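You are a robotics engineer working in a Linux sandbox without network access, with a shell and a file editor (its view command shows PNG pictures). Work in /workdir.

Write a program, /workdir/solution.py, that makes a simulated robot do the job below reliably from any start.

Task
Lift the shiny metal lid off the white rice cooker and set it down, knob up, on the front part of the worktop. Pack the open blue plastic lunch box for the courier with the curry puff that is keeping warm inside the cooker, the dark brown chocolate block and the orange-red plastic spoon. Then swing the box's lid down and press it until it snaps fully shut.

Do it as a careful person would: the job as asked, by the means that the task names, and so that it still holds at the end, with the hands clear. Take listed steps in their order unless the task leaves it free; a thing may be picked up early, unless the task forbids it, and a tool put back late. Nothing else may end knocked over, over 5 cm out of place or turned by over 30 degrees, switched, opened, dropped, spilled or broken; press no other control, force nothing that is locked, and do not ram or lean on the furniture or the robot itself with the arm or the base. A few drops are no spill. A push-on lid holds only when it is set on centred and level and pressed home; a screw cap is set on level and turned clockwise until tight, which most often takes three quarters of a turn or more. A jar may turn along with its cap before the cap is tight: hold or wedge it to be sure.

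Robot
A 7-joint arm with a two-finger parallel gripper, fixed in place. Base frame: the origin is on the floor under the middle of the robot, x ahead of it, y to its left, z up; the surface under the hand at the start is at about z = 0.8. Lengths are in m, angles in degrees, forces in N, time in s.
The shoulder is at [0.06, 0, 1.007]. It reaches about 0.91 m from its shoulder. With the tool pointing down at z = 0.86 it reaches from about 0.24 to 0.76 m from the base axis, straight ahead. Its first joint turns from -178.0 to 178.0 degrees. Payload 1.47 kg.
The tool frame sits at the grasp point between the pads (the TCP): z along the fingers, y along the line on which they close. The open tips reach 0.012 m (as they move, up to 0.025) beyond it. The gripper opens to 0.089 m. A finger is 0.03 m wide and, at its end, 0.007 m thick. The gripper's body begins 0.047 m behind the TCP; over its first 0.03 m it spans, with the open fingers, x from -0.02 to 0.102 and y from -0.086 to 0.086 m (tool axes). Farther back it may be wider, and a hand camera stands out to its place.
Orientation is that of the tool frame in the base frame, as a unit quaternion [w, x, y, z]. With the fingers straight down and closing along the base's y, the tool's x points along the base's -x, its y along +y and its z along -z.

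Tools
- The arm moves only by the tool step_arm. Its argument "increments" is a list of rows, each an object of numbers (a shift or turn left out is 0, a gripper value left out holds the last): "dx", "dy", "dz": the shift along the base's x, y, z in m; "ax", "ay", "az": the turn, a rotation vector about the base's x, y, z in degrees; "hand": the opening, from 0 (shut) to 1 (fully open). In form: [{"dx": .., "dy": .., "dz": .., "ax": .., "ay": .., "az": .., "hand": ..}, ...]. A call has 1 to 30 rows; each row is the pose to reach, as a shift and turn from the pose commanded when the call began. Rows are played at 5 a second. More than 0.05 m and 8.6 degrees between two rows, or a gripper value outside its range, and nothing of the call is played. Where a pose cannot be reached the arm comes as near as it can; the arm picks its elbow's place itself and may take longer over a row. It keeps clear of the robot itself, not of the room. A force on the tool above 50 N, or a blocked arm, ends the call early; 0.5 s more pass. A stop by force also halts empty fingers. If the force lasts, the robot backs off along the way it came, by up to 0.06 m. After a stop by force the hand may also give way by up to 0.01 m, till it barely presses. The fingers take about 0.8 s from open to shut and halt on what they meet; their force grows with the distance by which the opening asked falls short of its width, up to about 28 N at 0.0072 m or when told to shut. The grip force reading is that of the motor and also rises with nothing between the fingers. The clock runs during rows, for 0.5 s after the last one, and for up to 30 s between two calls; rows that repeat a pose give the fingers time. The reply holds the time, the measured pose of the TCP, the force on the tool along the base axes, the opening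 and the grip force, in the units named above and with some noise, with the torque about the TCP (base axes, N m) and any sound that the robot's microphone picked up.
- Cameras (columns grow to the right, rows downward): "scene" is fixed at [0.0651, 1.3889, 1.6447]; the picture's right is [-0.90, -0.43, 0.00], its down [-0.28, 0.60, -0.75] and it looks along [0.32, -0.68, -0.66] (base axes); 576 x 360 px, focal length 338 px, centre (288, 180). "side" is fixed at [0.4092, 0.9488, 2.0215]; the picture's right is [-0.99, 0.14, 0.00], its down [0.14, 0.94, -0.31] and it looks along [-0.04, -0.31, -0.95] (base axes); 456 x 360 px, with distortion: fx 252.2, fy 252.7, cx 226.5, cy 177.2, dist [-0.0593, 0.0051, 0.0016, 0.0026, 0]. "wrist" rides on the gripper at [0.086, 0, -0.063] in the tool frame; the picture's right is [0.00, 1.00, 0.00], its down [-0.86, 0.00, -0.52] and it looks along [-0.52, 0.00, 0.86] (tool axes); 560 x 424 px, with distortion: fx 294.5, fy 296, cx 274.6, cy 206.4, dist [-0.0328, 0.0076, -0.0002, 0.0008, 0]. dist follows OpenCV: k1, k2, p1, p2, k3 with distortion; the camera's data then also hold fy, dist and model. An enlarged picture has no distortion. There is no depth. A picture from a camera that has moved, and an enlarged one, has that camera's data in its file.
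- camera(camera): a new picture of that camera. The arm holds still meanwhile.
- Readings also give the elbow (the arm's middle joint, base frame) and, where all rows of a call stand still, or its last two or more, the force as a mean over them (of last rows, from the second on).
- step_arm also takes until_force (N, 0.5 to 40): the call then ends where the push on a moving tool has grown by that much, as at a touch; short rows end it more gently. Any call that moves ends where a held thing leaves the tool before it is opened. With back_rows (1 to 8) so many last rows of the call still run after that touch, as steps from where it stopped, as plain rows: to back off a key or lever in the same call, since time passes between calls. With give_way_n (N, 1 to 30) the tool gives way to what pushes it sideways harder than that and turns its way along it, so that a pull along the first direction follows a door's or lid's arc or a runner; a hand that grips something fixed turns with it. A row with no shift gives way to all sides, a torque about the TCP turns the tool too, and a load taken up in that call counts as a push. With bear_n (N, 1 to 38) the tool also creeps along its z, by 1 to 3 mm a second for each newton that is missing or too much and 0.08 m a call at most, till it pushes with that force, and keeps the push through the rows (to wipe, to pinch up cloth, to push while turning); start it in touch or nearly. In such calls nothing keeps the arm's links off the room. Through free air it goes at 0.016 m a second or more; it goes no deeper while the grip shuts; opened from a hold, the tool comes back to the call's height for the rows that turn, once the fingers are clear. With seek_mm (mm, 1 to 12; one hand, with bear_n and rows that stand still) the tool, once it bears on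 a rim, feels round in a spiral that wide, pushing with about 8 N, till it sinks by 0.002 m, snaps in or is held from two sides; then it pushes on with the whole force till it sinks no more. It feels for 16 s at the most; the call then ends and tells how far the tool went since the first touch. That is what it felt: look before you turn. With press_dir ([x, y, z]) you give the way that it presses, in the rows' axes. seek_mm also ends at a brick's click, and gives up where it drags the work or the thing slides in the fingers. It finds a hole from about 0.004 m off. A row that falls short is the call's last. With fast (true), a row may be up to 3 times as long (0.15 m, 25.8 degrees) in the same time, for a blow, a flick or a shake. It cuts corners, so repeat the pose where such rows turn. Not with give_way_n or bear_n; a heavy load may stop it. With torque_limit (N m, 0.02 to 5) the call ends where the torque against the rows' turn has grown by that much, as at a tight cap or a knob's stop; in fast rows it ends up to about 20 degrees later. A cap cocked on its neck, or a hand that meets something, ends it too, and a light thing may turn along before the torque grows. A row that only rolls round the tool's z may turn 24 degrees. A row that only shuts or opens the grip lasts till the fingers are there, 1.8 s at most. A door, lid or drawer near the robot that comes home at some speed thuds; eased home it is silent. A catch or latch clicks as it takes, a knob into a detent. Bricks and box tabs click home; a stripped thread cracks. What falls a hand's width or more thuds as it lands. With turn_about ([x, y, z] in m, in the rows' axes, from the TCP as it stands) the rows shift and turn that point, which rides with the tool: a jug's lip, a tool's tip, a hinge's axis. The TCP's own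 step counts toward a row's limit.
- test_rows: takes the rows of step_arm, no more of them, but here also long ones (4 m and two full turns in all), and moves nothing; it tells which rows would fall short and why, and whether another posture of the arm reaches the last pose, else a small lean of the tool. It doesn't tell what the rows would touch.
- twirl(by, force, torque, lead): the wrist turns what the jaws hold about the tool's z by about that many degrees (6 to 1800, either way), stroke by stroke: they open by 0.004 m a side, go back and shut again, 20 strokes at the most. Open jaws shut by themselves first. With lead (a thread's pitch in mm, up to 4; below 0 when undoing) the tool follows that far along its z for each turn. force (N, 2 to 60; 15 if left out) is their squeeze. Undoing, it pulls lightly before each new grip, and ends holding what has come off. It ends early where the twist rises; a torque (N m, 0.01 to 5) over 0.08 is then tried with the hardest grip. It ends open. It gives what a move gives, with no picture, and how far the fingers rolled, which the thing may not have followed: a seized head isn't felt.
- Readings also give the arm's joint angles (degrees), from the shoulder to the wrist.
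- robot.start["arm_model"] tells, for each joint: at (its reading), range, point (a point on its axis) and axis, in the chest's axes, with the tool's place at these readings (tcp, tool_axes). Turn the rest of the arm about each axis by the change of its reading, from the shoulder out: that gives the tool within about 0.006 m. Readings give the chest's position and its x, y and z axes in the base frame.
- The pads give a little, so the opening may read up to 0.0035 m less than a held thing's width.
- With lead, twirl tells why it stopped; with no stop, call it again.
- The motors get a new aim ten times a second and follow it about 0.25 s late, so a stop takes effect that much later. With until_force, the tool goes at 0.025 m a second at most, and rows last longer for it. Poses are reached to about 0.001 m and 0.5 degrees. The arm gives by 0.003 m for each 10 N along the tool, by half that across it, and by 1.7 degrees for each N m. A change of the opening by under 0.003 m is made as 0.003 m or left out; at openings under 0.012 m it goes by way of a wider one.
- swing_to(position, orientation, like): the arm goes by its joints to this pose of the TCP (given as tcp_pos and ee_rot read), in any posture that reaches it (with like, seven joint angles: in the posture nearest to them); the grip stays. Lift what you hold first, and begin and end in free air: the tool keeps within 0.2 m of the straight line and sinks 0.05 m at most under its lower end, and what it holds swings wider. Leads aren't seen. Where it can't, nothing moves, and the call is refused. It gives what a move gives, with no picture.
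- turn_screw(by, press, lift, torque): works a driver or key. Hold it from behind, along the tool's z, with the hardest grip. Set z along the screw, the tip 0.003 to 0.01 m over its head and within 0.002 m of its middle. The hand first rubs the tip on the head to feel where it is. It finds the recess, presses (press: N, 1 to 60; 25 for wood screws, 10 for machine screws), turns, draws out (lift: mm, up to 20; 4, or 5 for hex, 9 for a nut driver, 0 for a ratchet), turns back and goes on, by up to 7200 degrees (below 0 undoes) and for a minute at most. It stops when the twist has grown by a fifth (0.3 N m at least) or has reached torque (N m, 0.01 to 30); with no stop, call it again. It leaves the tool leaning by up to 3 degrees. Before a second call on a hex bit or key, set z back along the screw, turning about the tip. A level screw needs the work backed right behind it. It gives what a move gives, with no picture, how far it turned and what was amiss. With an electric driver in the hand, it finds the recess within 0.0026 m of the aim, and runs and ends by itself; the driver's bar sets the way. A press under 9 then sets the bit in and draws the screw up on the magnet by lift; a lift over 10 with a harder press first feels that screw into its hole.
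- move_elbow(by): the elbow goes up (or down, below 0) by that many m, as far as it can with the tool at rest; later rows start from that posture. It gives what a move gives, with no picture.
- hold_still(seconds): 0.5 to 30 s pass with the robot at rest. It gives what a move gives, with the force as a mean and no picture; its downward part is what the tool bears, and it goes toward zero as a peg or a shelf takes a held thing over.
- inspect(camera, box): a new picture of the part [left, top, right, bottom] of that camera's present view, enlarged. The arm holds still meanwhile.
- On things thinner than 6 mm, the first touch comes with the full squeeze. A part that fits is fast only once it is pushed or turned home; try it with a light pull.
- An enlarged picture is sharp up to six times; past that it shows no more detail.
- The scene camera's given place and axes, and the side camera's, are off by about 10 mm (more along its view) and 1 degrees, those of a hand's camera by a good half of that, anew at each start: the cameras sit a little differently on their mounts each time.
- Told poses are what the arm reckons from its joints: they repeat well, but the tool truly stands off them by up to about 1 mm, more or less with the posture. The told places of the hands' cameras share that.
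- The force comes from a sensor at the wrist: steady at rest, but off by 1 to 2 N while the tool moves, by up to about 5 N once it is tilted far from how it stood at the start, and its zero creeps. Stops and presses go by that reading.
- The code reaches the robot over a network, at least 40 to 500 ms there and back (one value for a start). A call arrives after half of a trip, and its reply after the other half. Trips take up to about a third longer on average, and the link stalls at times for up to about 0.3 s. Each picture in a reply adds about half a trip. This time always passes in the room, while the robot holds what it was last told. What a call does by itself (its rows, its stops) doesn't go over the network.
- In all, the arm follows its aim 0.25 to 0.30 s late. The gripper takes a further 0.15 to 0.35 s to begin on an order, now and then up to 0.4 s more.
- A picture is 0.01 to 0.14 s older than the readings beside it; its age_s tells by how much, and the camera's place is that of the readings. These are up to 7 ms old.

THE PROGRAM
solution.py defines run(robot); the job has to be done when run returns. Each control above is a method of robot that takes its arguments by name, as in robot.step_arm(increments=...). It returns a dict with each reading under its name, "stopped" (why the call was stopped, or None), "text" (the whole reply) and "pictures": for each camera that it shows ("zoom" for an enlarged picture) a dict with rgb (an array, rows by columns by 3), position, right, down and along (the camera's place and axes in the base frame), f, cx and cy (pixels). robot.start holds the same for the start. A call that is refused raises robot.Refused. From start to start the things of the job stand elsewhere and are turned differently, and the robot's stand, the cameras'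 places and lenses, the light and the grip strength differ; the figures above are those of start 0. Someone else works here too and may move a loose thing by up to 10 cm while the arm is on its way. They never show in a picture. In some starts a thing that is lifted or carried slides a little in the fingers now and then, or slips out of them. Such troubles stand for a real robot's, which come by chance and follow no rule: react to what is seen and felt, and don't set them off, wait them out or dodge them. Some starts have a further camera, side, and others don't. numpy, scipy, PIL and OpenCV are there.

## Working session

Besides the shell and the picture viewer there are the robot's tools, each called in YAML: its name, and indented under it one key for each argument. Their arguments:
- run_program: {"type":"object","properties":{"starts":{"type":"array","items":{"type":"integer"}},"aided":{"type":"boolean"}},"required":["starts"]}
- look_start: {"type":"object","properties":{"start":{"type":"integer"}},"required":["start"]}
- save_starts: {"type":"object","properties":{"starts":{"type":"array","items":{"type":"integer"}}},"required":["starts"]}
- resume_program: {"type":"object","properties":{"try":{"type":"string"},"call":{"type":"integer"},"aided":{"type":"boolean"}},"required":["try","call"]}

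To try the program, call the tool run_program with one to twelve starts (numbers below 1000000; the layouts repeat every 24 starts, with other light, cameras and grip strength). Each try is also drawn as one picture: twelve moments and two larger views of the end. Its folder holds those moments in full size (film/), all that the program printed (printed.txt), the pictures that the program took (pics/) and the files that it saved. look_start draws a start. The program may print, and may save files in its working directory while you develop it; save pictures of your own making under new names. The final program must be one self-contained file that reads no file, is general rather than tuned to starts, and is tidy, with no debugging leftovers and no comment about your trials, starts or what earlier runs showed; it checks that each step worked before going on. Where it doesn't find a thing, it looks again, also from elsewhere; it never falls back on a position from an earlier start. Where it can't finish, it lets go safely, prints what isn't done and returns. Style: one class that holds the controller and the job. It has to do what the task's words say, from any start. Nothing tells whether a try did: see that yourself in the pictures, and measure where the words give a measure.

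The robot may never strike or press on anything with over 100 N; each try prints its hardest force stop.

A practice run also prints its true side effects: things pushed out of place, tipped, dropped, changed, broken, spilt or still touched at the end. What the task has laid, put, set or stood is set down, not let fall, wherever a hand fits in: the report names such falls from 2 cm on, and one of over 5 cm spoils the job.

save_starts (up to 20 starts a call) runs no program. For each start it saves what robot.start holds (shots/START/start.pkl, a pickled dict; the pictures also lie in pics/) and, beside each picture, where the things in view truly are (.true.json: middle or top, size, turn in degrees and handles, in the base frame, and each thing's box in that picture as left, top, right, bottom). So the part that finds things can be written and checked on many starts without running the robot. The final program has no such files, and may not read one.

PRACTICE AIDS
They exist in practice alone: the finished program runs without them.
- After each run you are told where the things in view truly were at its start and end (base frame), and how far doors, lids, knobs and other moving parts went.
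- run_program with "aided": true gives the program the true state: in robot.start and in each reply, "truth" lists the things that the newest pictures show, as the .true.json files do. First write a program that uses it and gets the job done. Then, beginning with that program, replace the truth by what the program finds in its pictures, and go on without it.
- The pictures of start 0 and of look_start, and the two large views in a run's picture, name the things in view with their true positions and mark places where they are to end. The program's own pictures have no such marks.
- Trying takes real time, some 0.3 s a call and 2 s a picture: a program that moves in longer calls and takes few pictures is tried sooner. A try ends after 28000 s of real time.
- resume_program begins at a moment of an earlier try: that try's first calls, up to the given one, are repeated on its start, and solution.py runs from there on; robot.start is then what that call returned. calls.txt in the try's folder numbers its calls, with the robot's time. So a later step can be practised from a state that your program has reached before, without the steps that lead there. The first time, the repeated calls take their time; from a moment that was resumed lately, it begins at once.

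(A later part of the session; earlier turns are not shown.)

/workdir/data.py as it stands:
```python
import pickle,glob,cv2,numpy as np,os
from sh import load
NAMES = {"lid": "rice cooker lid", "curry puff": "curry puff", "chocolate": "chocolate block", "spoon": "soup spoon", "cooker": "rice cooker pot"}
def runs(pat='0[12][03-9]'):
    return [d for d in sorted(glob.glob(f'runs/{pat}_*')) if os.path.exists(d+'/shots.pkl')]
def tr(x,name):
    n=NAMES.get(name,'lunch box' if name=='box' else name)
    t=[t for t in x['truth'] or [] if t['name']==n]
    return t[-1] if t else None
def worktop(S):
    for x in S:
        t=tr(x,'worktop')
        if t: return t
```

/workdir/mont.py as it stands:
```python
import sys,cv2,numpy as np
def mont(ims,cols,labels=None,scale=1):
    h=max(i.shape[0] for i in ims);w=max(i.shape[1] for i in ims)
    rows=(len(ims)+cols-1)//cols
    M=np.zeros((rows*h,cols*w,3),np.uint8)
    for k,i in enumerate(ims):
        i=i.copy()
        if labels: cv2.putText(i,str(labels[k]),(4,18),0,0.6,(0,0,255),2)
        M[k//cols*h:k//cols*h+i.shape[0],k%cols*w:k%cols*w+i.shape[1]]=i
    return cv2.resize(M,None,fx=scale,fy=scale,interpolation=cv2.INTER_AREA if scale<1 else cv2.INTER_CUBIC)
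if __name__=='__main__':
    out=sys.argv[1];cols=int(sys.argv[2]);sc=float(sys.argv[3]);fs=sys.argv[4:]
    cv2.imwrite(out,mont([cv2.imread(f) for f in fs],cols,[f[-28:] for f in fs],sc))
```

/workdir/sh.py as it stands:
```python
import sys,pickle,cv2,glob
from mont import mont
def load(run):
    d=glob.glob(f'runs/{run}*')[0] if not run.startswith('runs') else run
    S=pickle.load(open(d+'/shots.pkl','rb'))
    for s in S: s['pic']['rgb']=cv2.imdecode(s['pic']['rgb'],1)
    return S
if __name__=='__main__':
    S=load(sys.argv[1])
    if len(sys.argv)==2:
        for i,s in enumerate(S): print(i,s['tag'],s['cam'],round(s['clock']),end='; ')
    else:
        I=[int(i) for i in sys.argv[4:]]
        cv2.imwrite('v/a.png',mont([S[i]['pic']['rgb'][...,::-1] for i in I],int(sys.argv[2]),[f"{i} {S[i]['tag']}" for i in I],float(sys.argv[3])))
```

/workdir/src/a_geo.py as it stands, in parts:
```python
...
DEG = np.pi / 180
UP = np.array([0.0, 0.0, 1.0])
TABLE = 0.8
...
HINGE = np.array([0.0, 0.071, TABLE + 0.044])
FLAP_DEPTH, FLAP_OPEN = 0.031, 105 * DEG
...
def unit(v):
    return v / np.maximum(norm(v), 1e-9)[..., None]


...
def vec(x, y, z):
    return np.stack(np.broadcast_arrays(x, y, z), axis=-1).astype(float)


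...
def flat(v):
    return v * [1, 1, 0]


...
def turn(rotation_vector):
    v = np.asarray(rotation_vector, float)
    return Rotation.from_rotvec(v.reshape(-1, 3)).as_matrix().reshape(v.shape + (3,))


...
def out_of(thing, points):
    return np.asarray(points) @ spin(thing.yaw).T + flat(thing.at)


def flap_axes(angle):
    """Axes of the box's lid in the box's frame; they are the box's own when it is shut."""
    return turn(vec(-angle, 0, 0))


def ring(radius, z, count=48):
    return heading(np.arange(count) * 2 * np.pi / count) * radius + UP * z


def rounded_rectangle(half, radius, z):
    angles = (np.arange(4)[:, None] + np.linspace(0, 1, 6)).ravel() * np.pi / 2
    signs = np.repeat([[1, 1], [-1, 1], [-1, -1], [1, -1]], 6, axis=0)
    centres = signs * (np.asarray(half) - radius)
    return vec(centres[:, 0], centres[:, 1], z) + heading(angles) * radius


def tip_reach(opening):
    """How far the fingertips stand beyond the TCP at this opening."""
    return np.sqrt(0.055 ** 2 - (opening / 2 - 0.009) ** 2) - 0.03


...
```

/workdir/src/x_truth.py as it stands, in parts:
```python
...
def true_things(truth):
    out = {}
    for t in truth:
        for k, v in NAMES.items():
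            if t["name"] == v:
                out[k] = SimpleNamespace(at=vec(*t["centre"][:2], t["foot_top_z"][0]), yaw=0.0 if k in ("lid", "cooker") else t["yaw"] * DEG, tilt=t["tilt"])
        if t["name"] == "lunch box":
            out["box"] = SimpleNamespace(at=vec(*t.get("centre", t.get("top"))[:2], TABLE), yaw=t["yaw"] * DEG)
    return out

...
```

View /workdir/v/a.png

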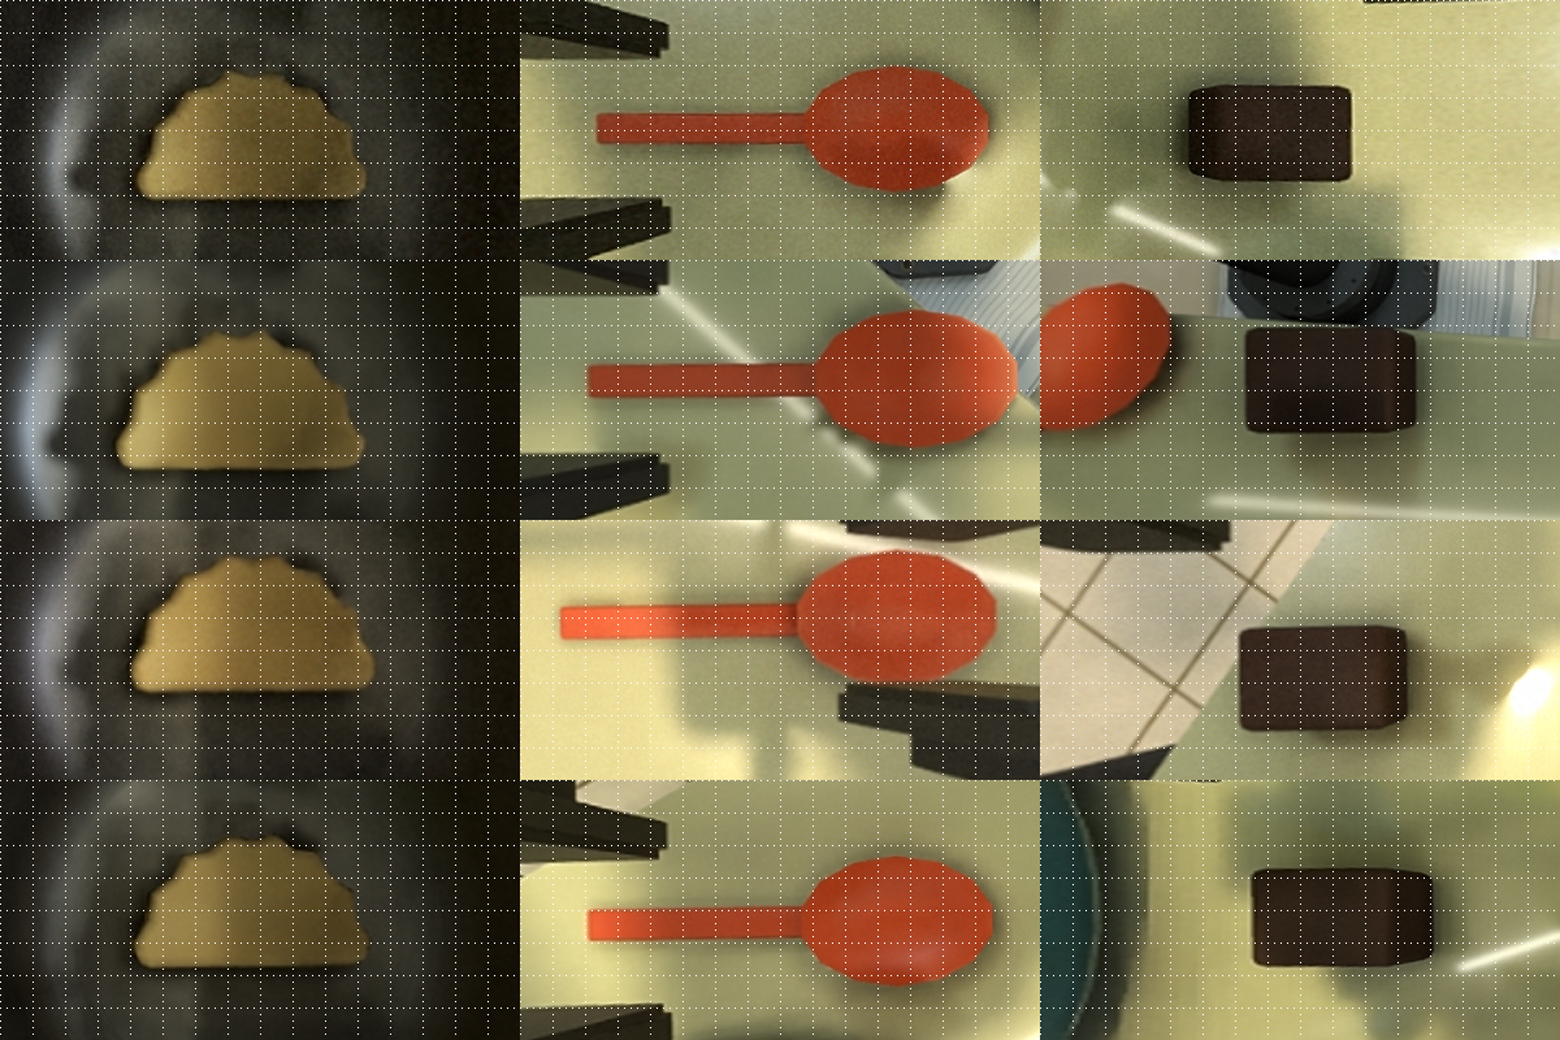

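```bash
cd /workdir; cat > t_fin.py <<'E'
import data,cv2,numpy as np,sys
from mont import mont
ims=[]
for d in ['runs/020_start50','runs/020_start61','runs/020_start70','runs/020_start52']:
    S=data.load(d)
    V=[s for s in S if s['tag'] in('survey',) or (s['tag']=='start' and s['cam']=='wrist')]
    print([s['width'] for s in V], {k:V[0]['pic'][k] for k in('f','fy','cx','cy','dist')}, (V[0]['pic']['position']-V[0]['pos'])@V[0]['rot'],V[0]['pic']['along']@V[0]['rot'])
    M=np.max([s['pic']['rgb'] for s in V],0)[...,::-1]
    ims.append(M[230:,:])
    ims.append((255*(V[1]['pic']['rgb'][230:,:,::-1]/255.)**0.5).astype(np.uint8))
cv2.imwrite('v/a.png',mont(ims,2,None,1.5))
E
python3 t_fin.py
```

```text
[0.089, 0.089, 0.089, 0.089, 0.089] {'f': 294.5, 'fy': 296.0, 'cx': 274.6, 'cy': 206.4, 'dist': array([-0.0328,  0.0076, -0.0002,  0.0008,  0.    ])} [ 0.0865  0.0003 -0.0622] [-5.17e-01 -3.00e-04  8.56e-01]
[0.0889, 0.0889, 0.0889, 0.0889, 0.0889] {'f': 294.5, 'fy': 296.0, 'cx': 274.6, 'cy': 206.4, 'dist': array([-0.0328,  0.0076, -0.0002,  0.0008,  0.    ])} [ 0.0862  0.     -0.0624] [-0.5163 -0.0016  0.8564]
[0.089, 0.089, 0.089, 0.089, 0.089] {'f': 294.5, 'fy': 296.0, 'cx': 274.6, 'cy': 206.4, 'dist': array([-0.0328,  0.0076, -0.0002,  0.0008,  0.    ])} [ 0.0861  0.     -0.0623] [-0.5166  0.      0.8563]
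[0.0888, 0.0888, 0.0888, 0.0888, 0.0888] {'f': 294.5, 'fy': 296.0, 'cx': 274.6, 'cy': 206.4, 'dist': array([-0.0328,  0.0076, -0.0002,  0.0008,  0.    ])} [ 0.0864005  0.0001014 -0.0629005] [-5.17201854e-01  4.46203708e-04  8.55901854e-01]
```

View /workdir/v/a.png

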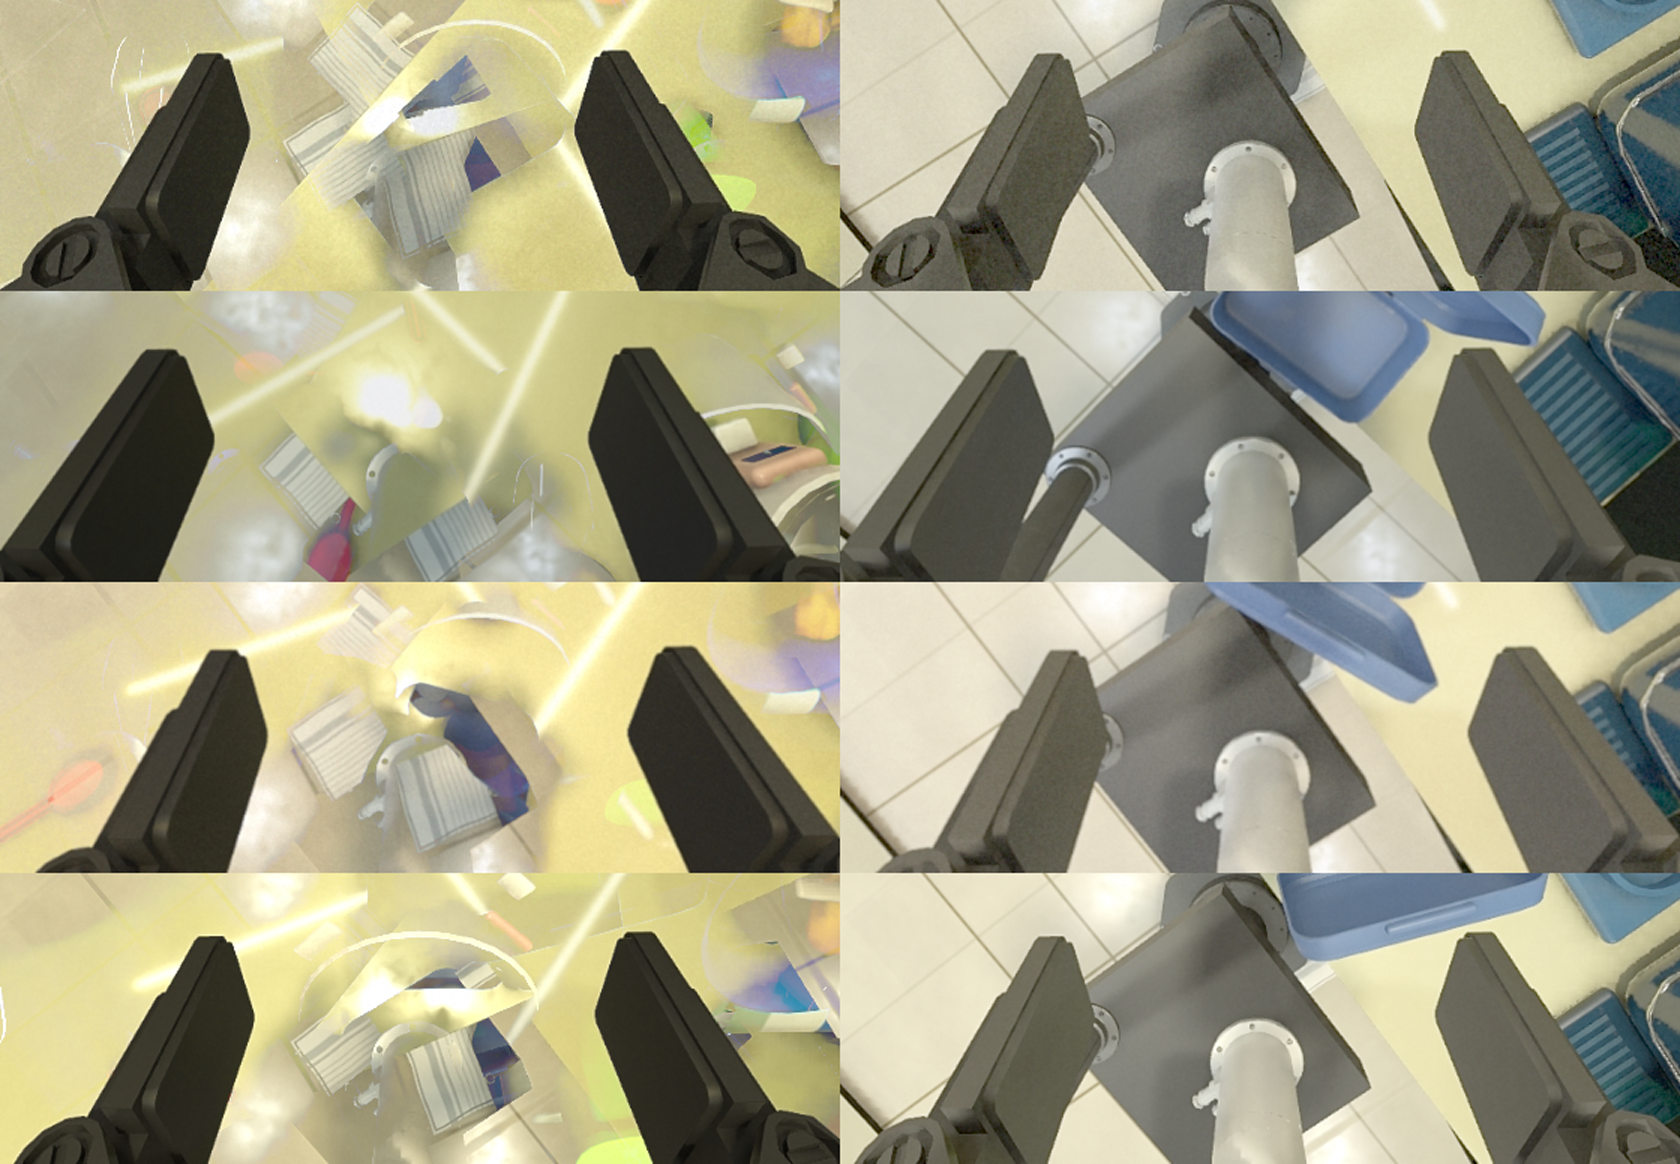

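```bash
cd /workdir; cat > src/b_vision.py <<'E'


# ------------------------------------------------------------------ vision

def make_view(picture):
    """A picture without distortion, with its camera and its colours as logarithms."""
    lens = np.array([[picture["f"], 0, picture["cx"]], [0, picture.get("fy", picture["f"]), picture["cy"]], [0, 0, 1]])
    maps = cv2.initUndistortRectifyMap(lens, np.asarray(picture.get("dist", np.zeros(5)), float), None, lens,
                                       picture["rgb"].shape[1::-1], cv2.CV_32FC1)
    rgb = cv2.remap(picture["rgb"].astype(np.float32), *maps, cv2.INTER_LINEAR, borderMode=cv2.BORDER_REPLICATE)
    return SimpleNamespace(logs=np.log(cv2.GaussianBlur(rgb, (0, 0), 0.9) + 4), lens=lens,
                           eye=np.array(picture["position"]),
                           axes=np.column_stack([picture[axis] for axis in ("right", "down", "along")]))


def remounted(view, error):
    """The view with its camera shifted and turned, both in its own axes."""
    return SimpleNamespace(**{**vars(view), "eye": view.eye + view.axes @ error[:3],
                              "axes": view.axes @ turn(error[3:])})


def project(view, points):
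    seen = (points - view.eye) @ view.axes @ view.lens.T
    return seen[..., :2] / np.maximum(seen[..., 2:], 1e-3)


def cast(view, pixel, height):
    """The point at this height that a pixel shows."""
    ray = view.axes @ np.linalg.solve(view.lens, np.r_[pixel, 1])
    return view.eye + ray * (height - view.eye[2]) / min(ray[2], -1e-3)


def sample(view, image, points):
    """What an image in the view's pixels holds at a sheet of points; zero outside the picture."""
    pixels = np.clip(project(view, points), -9, 9999).astype(np.float32)
    return cv2.remap(image.astype(np.float32), pixels[..., 0], pixels[..., 1], cv2.INTER_LINEAR)


def silhouette(view, parts):
    """The pixels that these convex parts cover."""
    mask = np.zeros(view.logs.shape[:2], np.uint8)
    for part in parts:
        corners = np.clip(project(view, part), -4000, 4000)
        cv2.fillConvexPoly(mask, cv2.convexHull(np.rint(corners * 8).astype(np.int32)), 1, shift=3)
    return mask > 0


def outside(view, parts, pixels):
    """How far each pixel lies outside the silhouette of these convex parts; negative inside."""
    distances = []
    for part in parts:
        corners = project(view, part)
        hull = corners[cv2.convexHull(corners.astype(np.float32), returnPoints=False)[:, 0]]
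        normals = unit((np.roll(hull, -1, axis=0) - hull)[:, ::-1] * [1, -1]).T
        distances.append((pixels @ normals - (corners @ normals).max(axis=0)).max(axis=1))
    return np.min(distances, axis=0)


def grown(mask, pixels):
    """A mask grown by so many pixels, or shrunk if that is below zero."""
    disc = cv2.getStructuringElement(cv2.MORPH_ELLIPSE, (2 * abs(pixels) + 1,) * 2)
    return (cv2.dilate if pixels > 0 else cv2.erode)(mask.astype(np.uint8), disc) > 0


def border(mask, hidden, most=160):
    """Pixels spread along the visible part of a mask's outer border."""
    contours = cv2.findContours(mask.astype(np.uint8), cv2.RETR_EXTERNAL, cv2.CHAIN_APPROX_NONE)[0]
    pixels = np.vstack([np.zeros((0, 1, 2), int), *contours])[:, 0]
    pixels = pixels[~grown(hidden, 2)[pixels[:, 1], pixels[:, 0]]]
    return pixels[::len(pixels) // most + 1]


def overlap(a, b, hidden):
    return np.sum(a & b & ~hidden) / max(np.sum((a | b) & ~hidden), 1)


def block(*ranges):
    return np.stack(np.meshgrid(*ranges), axis=-1).reshape(-1, 3)


def finger_parts(opening):
    """Generous convex parts that hold the fingers and their links, in tool axes."""
    y, tip = opening / 2, tip_reach(opening)
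    pad = np.vstack([block((-0.017, 0.017), (y - 0.001, y + 0.009), tip + 0.001),
                     block((-0.017, 0.017), (y - 0.001, y + 0.017), tip - 0.042)])
    link = np.vstack([block((-0.016, 0.016), (y, y + 0.027), tip - 0.036),
                      block((-0.02, 0.02), (0.0, 0.06 + y / 2), -0.07)])
    return [part * [1, side, 1] for part in (pad, link) for side in (1, -1)]


def mount_error(views, opening):
    """How the hand's camera sits off its told place, from the fingertips in views given in tool axes."""
    view = views[0]
    brightest = np.max([each.logs.mean(axis=-1) for each in views], axis=0)
    y, tip = opening / 2, tip_reach(opening)
    pad = rounded_rectangle((0.015, 0.03), PAD_ROUND, 0)
    pad = np.vstack([vec(pad[:, 0], y + across, tip - 0.03 + pad[:, 1]) for across in (0, PAD_THICK)])
    pads = [pad, pad * [1, -1, 1]]
    labels = ndimage.label(grown(grown(brightest < np.log(75), -2), 2))[0]
    expected = [labels[silhouette(view, [part]) & (labels > 0)] for part in pads]
    if min(map(len, expected)) < 500:
        raise RuntimeError("cannot see the fingers")
    pixels = []
    for found in expected:
        finger = labels == np.bincount(found).argmax()
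        rows = np.indices(finger.shape)[0]
        pixels.append(border(finger, rows > rows[finger].min() + 105))
    pixels = np.vstack(pixels)
    spread = np.repeat([0.006, 0.6 * DEG], 3)

    def misfit(x):
        return np.r_[outside(remounted(view, x * spread), pads, pixels) + 0.5, x]

    fit = least_squares(misfit, np.zeros(6), loss="soft_l1")
    fit = least_squares(misfit, fit.x, loss="cauchy")
    if np.median(np.abs(fit.fun)) > 1.5:
        raise RuntimeError("cannot see the fingers")
    return fit.x * spread
E
cat > t_cal.py <<'E'
import data,cv2,numpy as np,sys,pickle
from mont import mont
exec(open('src/a_geo.py').read()); exec(open('src/b_vision.py').read())
PAD_ROUND,PAD_THICK=0.003,0.0065
def tool_view(s):
    v=make_view(s['pic']); v.eye=(v.eye-s['pos'])@s['rot']; v.axes=s['rot'].T@v.axes; return v
ims=[];E={}
if __name__=='__main__':
  for d in data.runs():
    S=data.load(d)
    V=[s for s in S if s['tag'] in('survey',) or (s['tag']=='start' and s['cam']=='wrist')]
    if not V: continue
    vs=[tool_view(s) for s in V]
    e=mount_error(vs,0.089); E[d]=e
    print(d,len(V),np.round(e[:3]*1000,1),np.round(e[3:]/DEG,2))
    if len(ims)<6 and '020' in d:
        v=remounted(vs[0],e)
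        M=(np.exp(np.max([v.logs for v in vs],0))-4).clip(0,255).astype(np.uint8)[...,::-1].copy()
        M=cv2.resize(M,None,fx=1,fy=1)
        y, tip = 0.089 / 2, tip_reach(0.089)
        pad = rounded_rectangle((0.015, 0.03), PAD_ROUND, 0)
        pad = np.vstack([vec(pad[:, 0], y + across, tip - 0.03 + pad[:, 1]) for across in (0, PAD_THICK)])
        for parts,col in (([pad,pad*[1,-1,1]],(0,0,255)),(finger_parts(0.089),(255,0,0))):
            m=silhouette(v,parts); M[m&~grown(m,-1)]=col
        ims.append(M[230:])
  print(np.mean(list(E.values()),0)*[1000,1000,1000,57,57,57],np.std(list(E.values()),0)*[1000,1000,1000,57,57,57])
  cv2.imwrite('v/a.png',mont(ims,2,None,1.6))
E
python3 t_cal.py
```

```text
Traceback (most recent call last):
  File "/workdir/t_cal.py", line 14, in <module>
    e=mount_error(vs,0.089); E[d]=e
  File "<string>", line 94, in mount_error
ValueError: setting an array element with a sequence. The requested array has an inhomogeneous shape after 1 dimensions. The detected shape was (7,) + inhomogeneous part.
```

View /workdir/v/a.png

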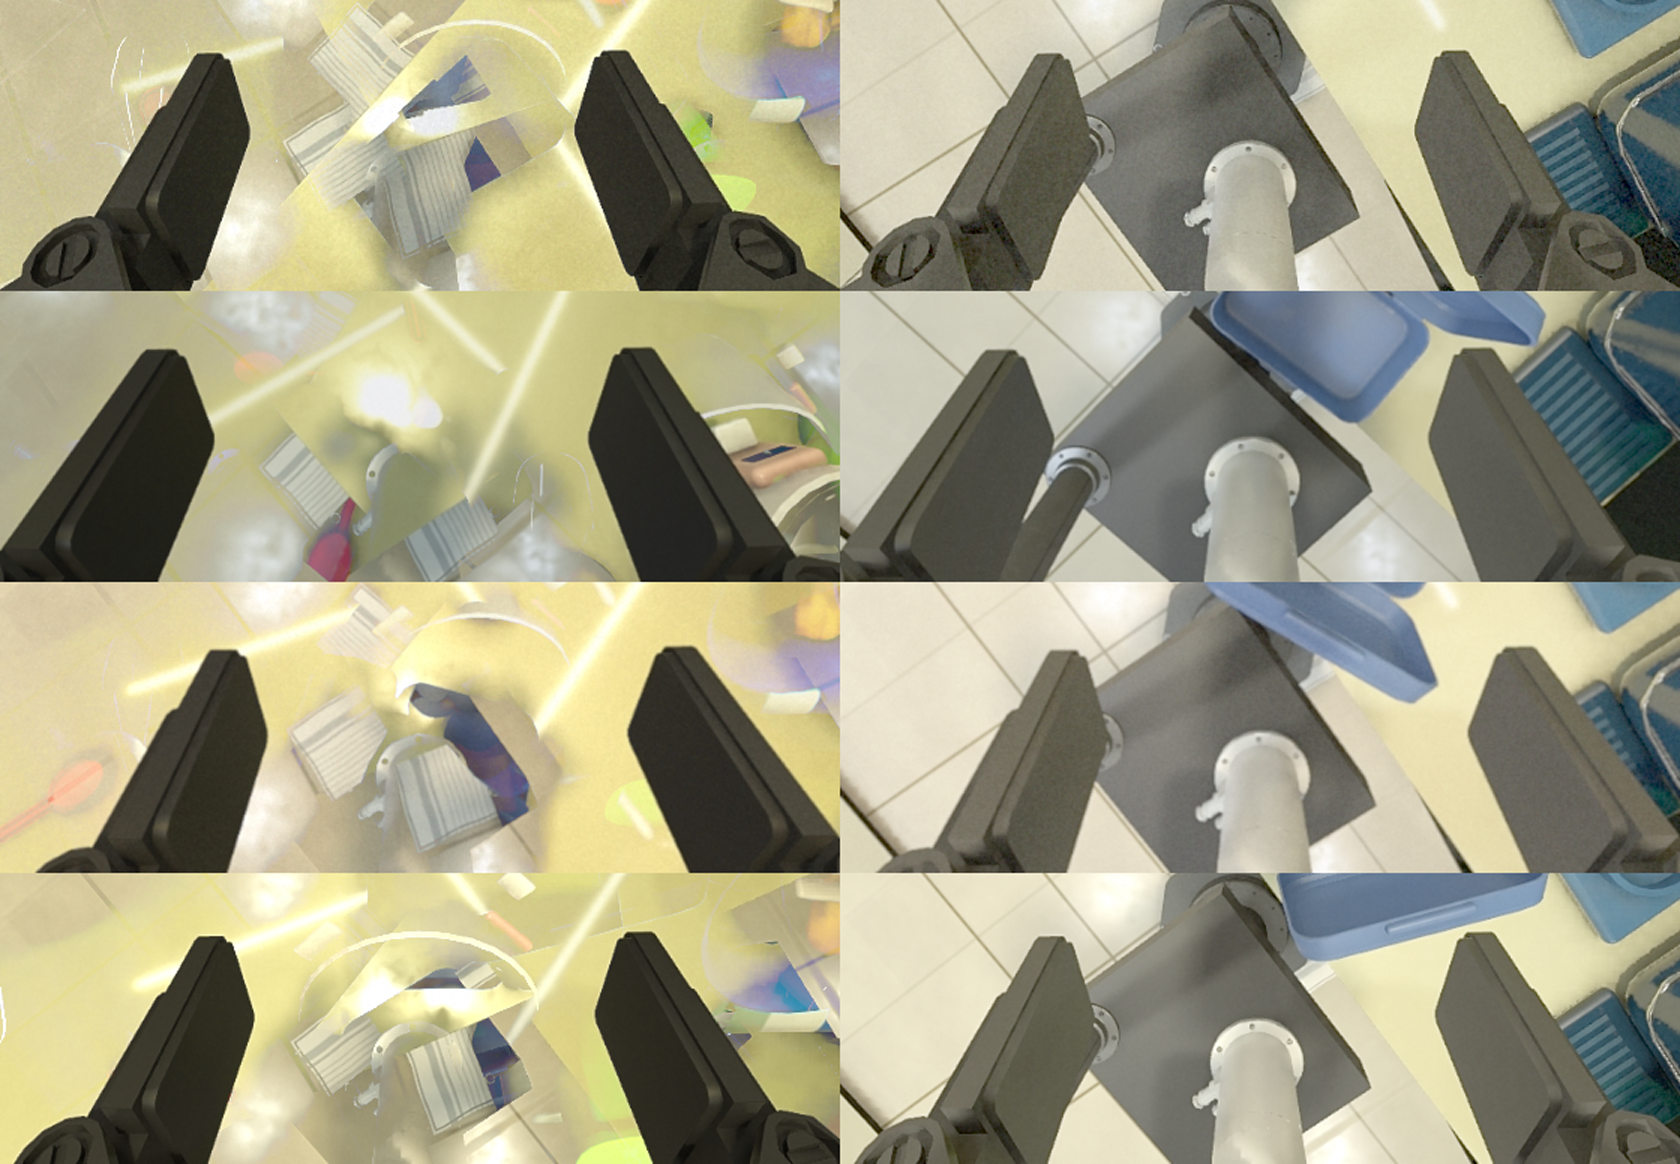

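```bash
cd /workdir; sed -i "s/V=\[s for s in S if s\['tag'\] in('survey',) or (s\['tag'\]=='start' and s\['cam'\]=='wrist')\]/V=[s for s in S if s['tag'] in('survey','start') and s['cam']=='wrist']/" t_cal.py; python3 t_cal.py
```

```text
runs/013_start0 6 [ 2.5  6.8 11.4] [ 1.03  0.65 -0.24]
runs/014_start1 4 [1.3 0.7 0.3] [4.86 0.25 0.36]
runs/014_start15 4 [ -0.8   3.  -12.6] [ 5.77  0.2  -0.13]
runs/014_start21 4 [ 0.2  7.3 -8.6] [ 3.16  0.56 -0.08]
runs/014_start3 4 [-3.2  8.5  9.4] [ 1.25 -0.38 -0.69]
runs/014_start7 4 [-2.3  5.8  1.5] [ 0.74 -0.83  0.4 ]
runs/014_start9 4 [-0.2  9.7 -7.4] [ 3.12 -0.76  0.15]
runs/015_start50 4 [-0.4  8.7 -6.2] [3.26 0.27 0.32]
runs/015_start52 4 [-1.5  6.  -0.1] [ 2.76 -0.51  0.83]
runs/015_start53 4 [0.9 2.3 7.3] [2.56 0.95 0.35]
runs/015_start54 4 [ 1.6  7.8 -7.5] [ 2.89  0.25 -0.44]
runs/015_start56 4 [-2.3  6.1 -4.1] [ 4.71 -1.5   0.14]
runs/015_start58 4 [ -0.1   4.3 -15.2] [ 4.59  0.31 -0.25]
runs/015_start59 4 [ 0.   9.2 -8.1] [ 3.25  0.85 -0.33]
runs/015_start60 4 [  1.2  10.1 -13.8] [3.88 0.44 0.06]
runs/015_start62 4 [0.3 3.3 3. ] [ 2.19 -0.34 -0.07]
runs/015_start66 4 [-0.5  3.6  2.2] [2.22 0.26 0.04]
runs/015_start68 4 [-2.2  5.6  9.1] [ 2.3  -0.59  0.19]
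runs/020_start50 5 [-0.6  8.5 -6.2] [3.05 0.25 0.28]
runs/020_start52 5 [-1.7  6.4  0.3] [ 2.79 -0.48  0.77]
runs/020_start53 5 [0.7 2.3 7.7] [2.51 0.86 0.47]
runs/020_start56 5 [-2.6  6.7 -4.7] [ 5.   -1.47  0.  ]
runs/020_start58 5 [  0.1   3.9 -15. ] [ 4.24  0.5  -0.21]
runs/020_start59 5 [ 0.2 10.1 -8.2] [ 3.34  0.79 -0.24]
runs/020_start61 5 [ 1.2  5.8 11. ] [0.7  0.87 0.03]
runs/020_start64 5 [ 1.3  2.8 -4.2] [4.63 1.2  0.11]
runs/020_start65 5 [-0.8  5.6  2.2] [ 2.33 -0.93  0.32]
runs/020_start67 5 [-1.4  7.1  6.1] [ 1.15 -0.98  0.22]
runs/020_start70 5 [-3.2  4.2  6.1] [ 1.49 -2.26  0.78]
runs/020_start71 5 [-2.6  4.9  1.3] [ 3.35 -0.84  0.29]
[-0.50040406  5.9084576  -1.42701786  2.95440305 -0.07959916  0.11375417] [1.49787705 2.48001422 7.80021577 1.3060477  0.83393561 0.34712765]
```

```bash
cd /workdir; cat >> src/b_vision.py <<'E'


def worktop_tint(views):
    """Red and blue against green for the worktop, the commonest pale yellow in these views."""
    logs = np.vstack([view.logs[::3, ::3].reshape(-1, 3) for view in views])
    tints = logs[:, ::2] - logs[:, 1:2]
    pale = (logs[:, 1] > np.log(110)) & (logs.max(axis=1) < np.log(250)) & (np.abs(tints[:, 0] - 0.04) < 0.2)
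    tints = tints[pale & (np.abs(tints[:, 1] + 0.35) < 0.45)]
    yellower = tints[:, 1] < np.mean(np.percentile(tints[:, 1], [10, 95]))
    return np.median(tints[yellower], axis=0)


def colour_mask(view, name):
    """The pixels that have the colour of a thing, judged against the worktop's."""
    red, blue = np.moveaxis(view.logs[..., ::2] - view.logs[..., 1:2] - view.tint, -1, 0)
    light = np.exp(view.logs[..., 1])
    mask = {
        "box": lambda: (blue > 0.42) & (red + 0.75 * blue > 0.14) & (red < -0.03) & (light > 22),
        "spoon": lambda: (red > 0.42) & (light * np.exp(red) > 60),
        "chocolate": lambda: (red > 0.09) & (red < 0.5) & (blue > -0.16) & (light < 95),
        "curry puff": lambda: (red > 0.03) & (red < 0.36) & (red - 0.6 * blue > 0.14) & (light > 40),
        "worktop": lambda: (np.abs(red + 0.02) < 0.1) & (np.abs(blue) < 0.17) & (light > 70),
    }[name]()
    return mask & ~view.hidden
E
cat > t_mask.py <<'E'
from t_cal import *
def views(d,e=None):
    S=data.load(d); out=[]
    S=[s for s in S if s['cam']=='wrist']
    vs=[make_view(s['pic']) for s in S]
    tint=worktop_tint([v for v,s in zip(vs,S) if s['tag'] in('survey','start')])
    if e is None:
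        e=mount_error([tool_view(s) for s in S if s['tag'] in('survey','start')],0.089)
    for v,s in zip(vs,S):
        v=remounted(v,e); v.tint=tint; v.s=s
        v.hidden=silhouette(v,[p@s['rot'].T+s['pos'] for p in finger_parts(s['width'])])
        v.hidden[[0,-1]]=True; v.hidden[:,[0,-1]]=True
        out.append(v)
    return out
def bgr(v): return (np.exp(v.logs)-4).clip(0,255).astype(np.uint8)[...,::-1].copy()
if __name__=='__main__':
    V=views(sys.argv[1]); print(V[0].tint)
    ims=[]
    for v in V[:int(sys.argv[2])]:
        M=bgr(v)//2
        for n,c in (('worktop',(0,130,0)),('box',(255,0,0)),('spoon',(0,0,255)),('chocolate',(255,0,255)),('curry puff',(0,255,255))): M[colour_mask(v,n)]=c
        M[v.hidden&~grown(v.hidden,-1)]=255
        ims.append(M)
    cv2.imwrite('v/a.png',mont(ims,5,None,0.6))
E
python3 t_mask.py runs/020_start50 25; python3 - <<'E'
import sys; sys.path.insert(0,'/workdir')
from t_mask import *
for d in data.runs():
    S=[s for s in data.load(d) if s['cam']=='wrist' and s['tag'] in('survey','start')]
    if S: print(d[5:],worktop_tint([make_view(s['pic']) for s in S]).round(2),end='; ')
E
```

```text
[ 0.03343129 -0.387259  ]
013_start0 [ 0.05 -0.42]; 014_start1 [ 0.08 -0.4 ]; 014_start15 [ 0.02 -0.42]; 014_start21 [ 0.05 -0.41]; 014_start3 [ 0.04 -0.39]; 014_start7 [ 0.02 -0.39]; 014_start9 [ 0.04 -0.39]; 015_start50 [ 0.03 -0.39]; 015_start52 [ 0.04 -0.4 ]; 015_start53 [ 0.1  -0.45]; 015_start54 [ 0.08 -0.42]; 015_start56 [ 0.01 -0.35]; 015_start58 [ 0.04 -0.38]; 015_start59 [ 0.02 -0.39]; 015_start60 [ 0.03 -0.4 ]; 015_start62 [ 0.03 -0.38]; 015_start66 [ 0.04 -0.38]; 015_start68 [ 0.09 -0.4 ]; 020_start50 [ 0.03 -0.39]; 020_start52 [ 0.04 -0.4 ]; 020_start53 [ 0.1  -0.44]; 020_start56 [ 0.01 -0.35]; 020_start58 [ 0.04 -0.38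]; 020_start59 [ 0.02 -0.39]; 020_start61 [ 0.02 -0.37]; 020_start64 [ 0.05 -0.4 ]; 020_start65 [ 0.04 -0.38]; 020_start67 [ 0.03 -0.38]; 020_start70 [ 0.06 -0.38]; 020_start71 [ 0.07 -0.39]; 
```

View /workdir/v/a.png

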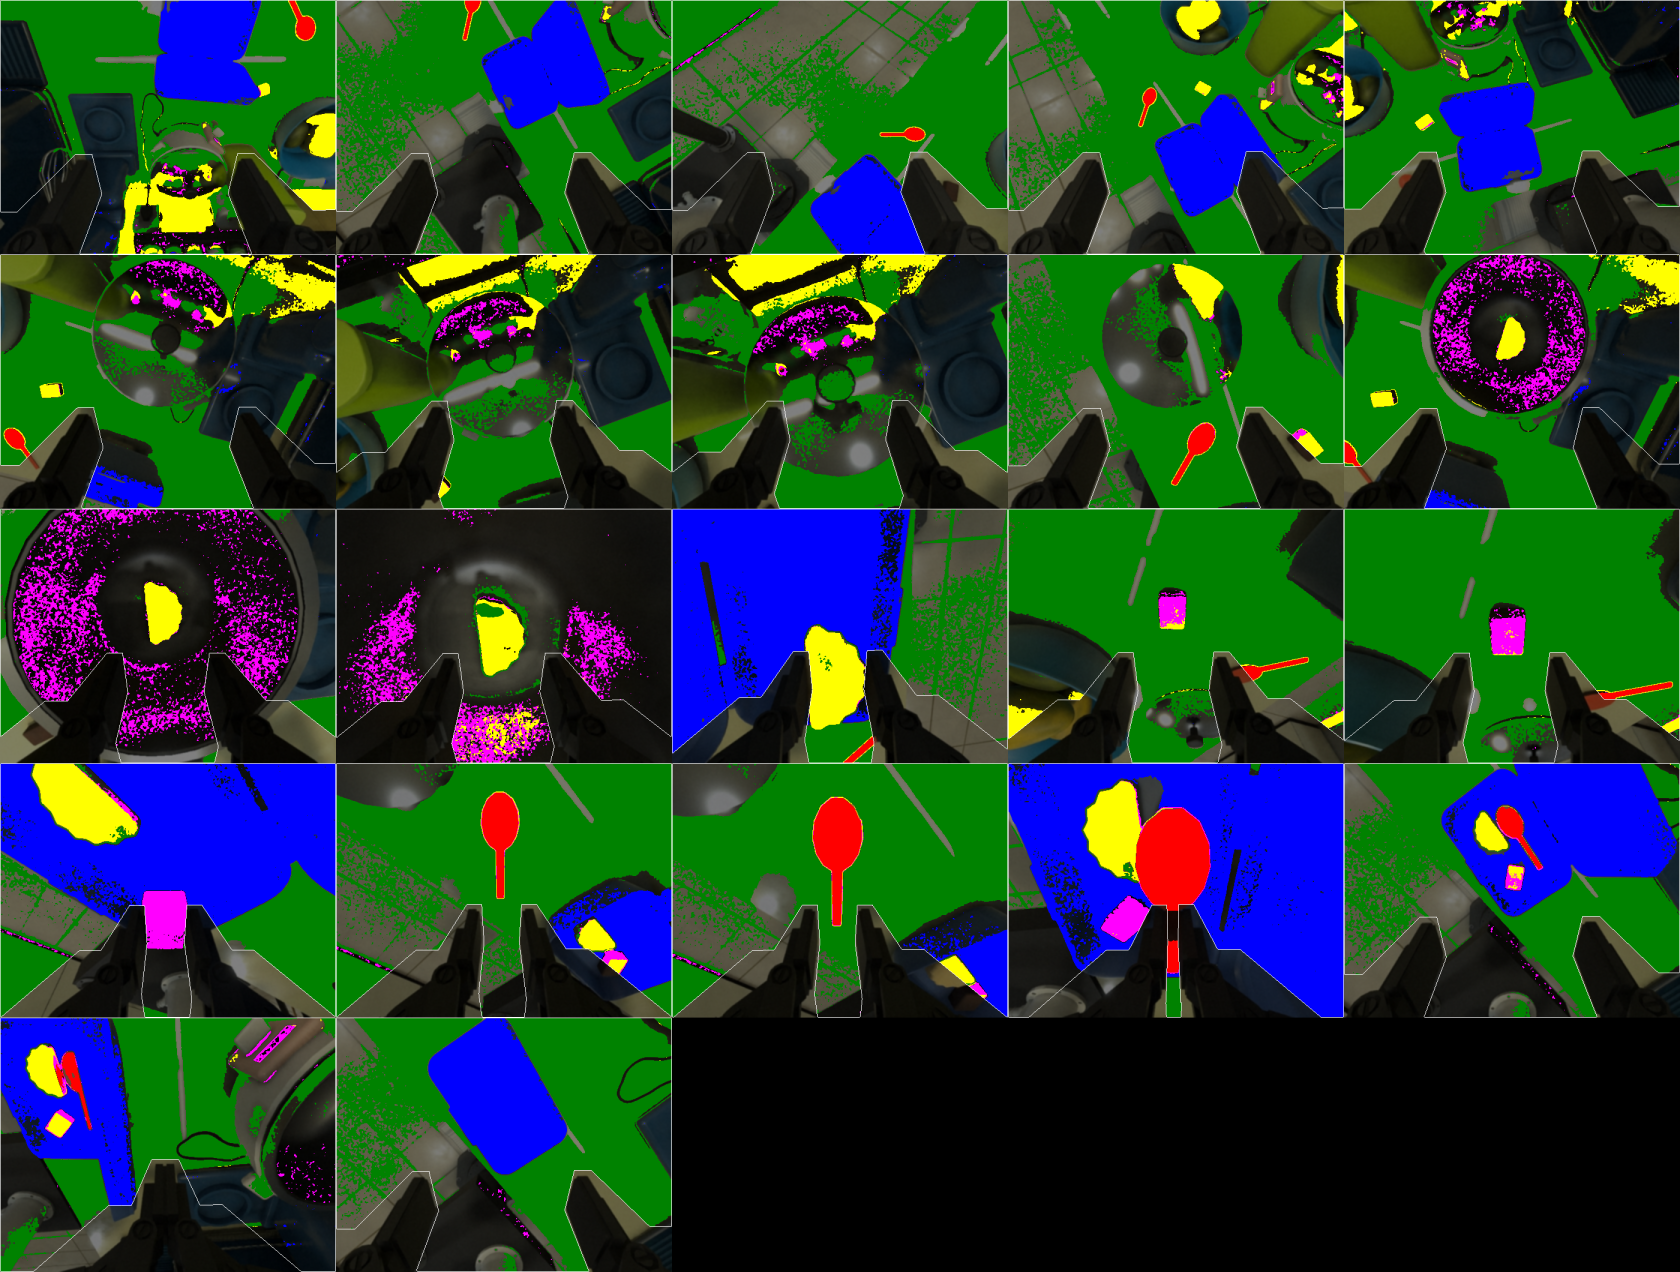

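```bash
cd /workdir; cat > t_bundle.py <<'E'
from t_mask import *
from scipy.sparse import lil_matrix
def shapes(name,p,flap=FLAP_OPEN):
    if name=='spoon':
        bl,bw,bx,bz,hw,hx,hz0,hz1=p[:8]
        bowl=ring(1,0,20)*[bl,bw,0]+[bx,0,bz]
        handle=np.array([(x,y*hw,z+dz) for x,z in((hx,hz0),(bx-bl+0.004,hz1)) for y in(-1,1) for dz in(-0.0015,0.0015)])
        return [bowl,handle]
    if name=='box':
        hx,hy,r,tp,ftp,fd,fx,fy=p[8:16]
        tray=np.vstack([rounded_rectangle(np.array([hx,hy])-tp,r,0.001),rounded_rectangle((hx,hy),r,0.043)])
        lid=np.vstack([rounded_rectangle((fx,fy),r,0),rounded_rectangle((fx,fy),r,0.012),rounded_rectangle(np.array([fx,fy])-ftp,r,fd)])
        return [tray,(lid-flat(HINGE))@flap_axes(flap).T+HINGE-UP*TABLE]
P0=np.array([0.029,0.019,0.036,0.005,0.005,-0.065,0.002,0.002, 0.105,0.069,0.02,0.011,0.005,0.031,0.105,0.069])
obs=[];R=[d for d in data.runs() if ('020' in d or '014' in d) and 'start59' not in d]
E0={}
for i,d in enumerate(R):
    S=[s for s in data.load(d) if s['cam']=='wrist']
    E0[d]=mount_error([tool_view(s) for s in S if s['tag'] in('survey','start')],0.089)
    for v in views(d,E0[d]):
        raw=make_view(v.s['pic']); raw.logs=None
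        for name in('spoon','box'):
            t=data.tr(v.s,name)
            if not t or t.get('tilt',0)>3 or (v.s['load'] and v.s['load']['name']==name): continue
            if name=='box' and (v.s['tag'] not in('survey','start')): continue
            if name=='spoon' and t['foot_top_z'][0]>0.801: continue
            th=SimpleNamespace(at=vec(*t.get('centre',t.get('top'))[:2],TABLE),yaw=t['yaw']*DEG)
            m=grown(grown(colour_mask(v,name),2),-2)
            sil=silhouette(v,[out_of(th,q)+UP*TABLE for q in shapes(name,P0)])
            m&=grown(sil,25)
            if overlap(m,sil,v.hidden)<0.4 or (sil&~v.hidden).sum()<300: continue
            px=border(m,v.hidden,60)
            if len(px)>30: obs.append((i,raw,name,th,px))
print(len(obs))
sp=np.repeat([0.006,0.6*DEG],3)
def res(x):
    p=P0+x[:16]*0.001; out=[]
    for i,v,name,th,px in obs:
        w=remounted(v,x[16+6*i:22+6*i]*sp)
        out.append(outside(w,[out_of(th,q)+UP*TABLE for q in shapes(name,p)],px)+0.5)
    return np.r_[np.concatenate(out),x[:16]*0.5,x[16:]*2]
n=16+6*len(R); rows=sum(len(o[4]) for o in obs)
A=lil_matrix((rows+n,n)); k=0
for i,v,name,th,px in obs:
    A[k:k+len(px),16+6*i:22+6*i]=1; A[k:k+len(px),(0 if name=='spoon' else 8):(8 if name=='spoon' else 16)]=1; k+=len(px)
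for j in range(n): A[rows+j,j]=1
x=np.zeros(n)
f=least_squares(res,x,jac_sparsity=A,loss='soft_l1',f_scale=2,max_nfev=25,diff_step=None)
f=least_squares(res,f.x,jac_sparsity=A,loss='soft_l1',f_scale=1,max_nfev=25)
print(np.round((P0+f.x[:16]*0.001)*1000,1),np.median(abs(f.fun)))
E={d:f.x[16+6*i:22+6*i]*sp for i,d in enumerate(R)}
for d in R: print(d,np.round(E[d][:3]*1000,1),np.round(E[d][3:]/DEG,2),'|',np.round(E0[d][:3]*1000,1),np.round(E0[d][3:]/DEG,2))
pickle.dump(E,open('mounts.pkl','wb'))
E
time python3 t_bundle.py
```

```text
162
[ 30.   19.9  34.9   4.9   4.6 -64.7   0.2   1.5 103.3  68.1  22.7  12.3
   4.6  26.8 102.9  67.2] 0.5959330288865807
runs/014_start1 [  0.3 -10.1   2.5] [-0.25  0.33  0.12] | [1.3 0.7 0.3] [4.86 0.25 0.36]
runs/014_start15 [  1.7 -10.2 -11.8] [-0.15  0.07 -0.48] | [ -0.8   3.  -12.6] [ 5.77  0.2  -0.13]
runs/014_start21 [ 2.6  0.2 -8.7] [-0.17 -0.14  0.18] | [ 0.2  7.3 -8.6] [ 3.16  0.56 -0.08]
runs/014_start3 [-5.5  5.9  8. ] [ 0.02  0.48 -0.73] | [-3.2  8.5  9.4] [ 1.25 -0.38 -0.69]
runs/014_start7 [-3.8  5.1 -0.8] [0.02 0.01 0.2 ] | [-2.3  5.8  1.5] [ 0.74 -0.83  0.4 ]
runs/014_start9 [-1.3  2.7 -8.8] [ 0.09 -0.52  0.65] | [-0.2  9.7 -7.4] [ 3.12 -0.76  0.15]
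runs/020_start50 [-1.1  2.4 -6.1] [-0.    0.52  0.36] | [-0.6  8.5 -6.2] [3.05 0.25 0.28]
runs/020_start52 [-3.8  0.1  0. ] [-0.28  0.05  0.57] | [-1.7  6.4  0.3] [ 2.79 -0.48  0.77]
runs/020_start53 [ 1.4 -1.4  7.8] [-0.05  0.42  0.43] | [0.7 2.3 7.7] [2.51 0.86 0.47]
runs/020_start56 [-4.7 -3.4 -2.4] [ 0.48 -0.32 -0.01] | [-2.6  6.7 -4.7] [ 5.   -1.47  0.  ]
runs/020_start58 [ -0.4  -6.5 -13.7] [-0.64  0.13 -0.25] | [  0.1   3.9 -15. ] [ 4.24  0.5  -0.21]
runs/020_start61 [ 2.5  2.7 10. ] [-0.31  0.2   0.37] | [ 1.2  5.8 11. ] [0.7  0.87 0.03]
runs/020_start64 [ 3.8 -6.7 -2.2] [-0.29  0.37  0.5 ] | [ 1.3  2.8 -4.2] [4.63 1.2  0.11]
runs/020_start65 [-3.1  1.2  4.1] [-0.38 -0.06  0.3 ] | [-0.8  5.6  2.2] [ 2.33 -0.93  0.32]
runs/020_start67 [-2.3  5.2  5.8] [ 0.1  -0.35  0.23] | [-1.4  7.1  6.1] [ 1.15 -0.98  0.22]
runs/020_start70 [-8.5  2.2  5.5] [ 0.17 -0.29  0.28] | [-3.2  4.2  6.1] [ 1.49 -2.26  0.78]
runs/020_start71 [-6.5 -2.2  3.7] [ 0.08  0.49 -0.02] | [-2.6  4.9  1.3] [ 3.35 -0.84  0.29]
real	0m24.420s
user	0m24.982s
sys	0m0.557s
```

```bash
cd /workdir; cat > t_fshape.py <<'E'
from t_cal import *
E=pickle.load(open('mounts.pkl','rb'))
D={}
for d in E:
    S=[s for s in data.load(d) if s['cam']=='wrist' and s['tag'] in('survey','start')]
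    vs=[tool_view(s) for s in S]
    b=np.max([v.logs.mean(-1) for v in vs],0)
    labels = ndimage.label(grown(grown(b < np.log(95), -2), 2))[0]
    v=remounted(vs[0],E[d]); px=[]
    for part in finger_parts(0.089)[:2]:
        f=labels==np.bincount(labels[silhouette(v,[part])&(labels>0)]).argmax()
        rows=np.indices(f.shape)[0]
        px.append(border(f,rows>rows[f].min()+95))
    D[d]=(vs[0],np.vstack(px))
    print(np.exp(np.median(b[f])).round(),end=' ')
def pads(p):
    hw,r,y0,th,tip,taper=p
    pad = rounded_rectangle((hw, 0.03), r, 0)
    a=vec(pad[:,0],y0,tip-0.03+pad[:,1]); b=vec(pad[:,0],y0+th+taper*(0.03-pad[:,1])/0.03,tip-0.03+pad[:,1])
    pad=np.vstack([a,b]); return [pad,pad*[1,-1,1]]
P0=np.array([0.015,0.003,0.0445,0.0065,0.012,0.0])
def res(x):
    out=[]
    for i,d in enumerate(D):
        out.append(outside(remounted(D[d][0],E[d]+np.r_[x[6+3*i:9+3*i]*0.001,0,0,0]),pads(P0+x[:6]*0.001),D[d][1])+0.5)
    return np.r_[np.concatenate(out),x[6:]*1.0]
f=least_squares(res,np.zeros(6+3*len(D)),loss='soft_l1')
f=least_squares(res,f.x,loss='cauchy')
print((P0+f.x[:6]*0.001)*1000,np.median(abs(f.fun))); print(f.x[6:].reshape(-1,3).round(1).T)
import PIL
M=np.full((700,1400,3),255,np.uint8)
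for i,d in enumerate(D):
    v=remounted(D[d][0],E[d]+np.r_[f.x[6+3*i:9+3*i]*0.001,0,0,0]); r=outside(v,pads(P0+f.x[:6]*0.001),D[d][1])+0.5
    for q,e in zip(D[d][1],r): cv2.circle(M,(int(q[0]*2.5),int((q[1]-230)*4)),2,(0,0,255) if e>1 else (255,0,0) if e<-1 else (0,160,0),-1)
cv2.imwrite('v/a.png',M)
E
python3 t_fshape.py
```

```text
44.0 41.0 43.0 40.0 49.0 34.0 44.0 45.0 46.0 36.0 53.0 35.0 48.0 37.0 40.0 50.0 45.0 [1.46230712e+01 5.80045171e-05 4.49135876e+01 7.30759635e+00
 1.17373920e+01 1.54828522e+00] 0.5067892253299533
[[ 0.7 -2.6 -0.6  0.5 -0.4  1.   0.1  0.8  0.2 -0.5  1.2  0.4 -0.4  0.6
  -0.4  0.8  0.8]
 [ 1.2  1.1 -0.  -0.1 -1.6  0.5 -0.4  0.1 -1.3  1.  -0.   0.5  0.  -1.2
  -0.8 -1.1  0.6]
 [-0.   2.   0.2  0.4  0.6  1.3 -0.1  0.3 -0.2 -1.   0.2 -0.2 -0.2 -2.
  -1.   0.  -2. ]]
```

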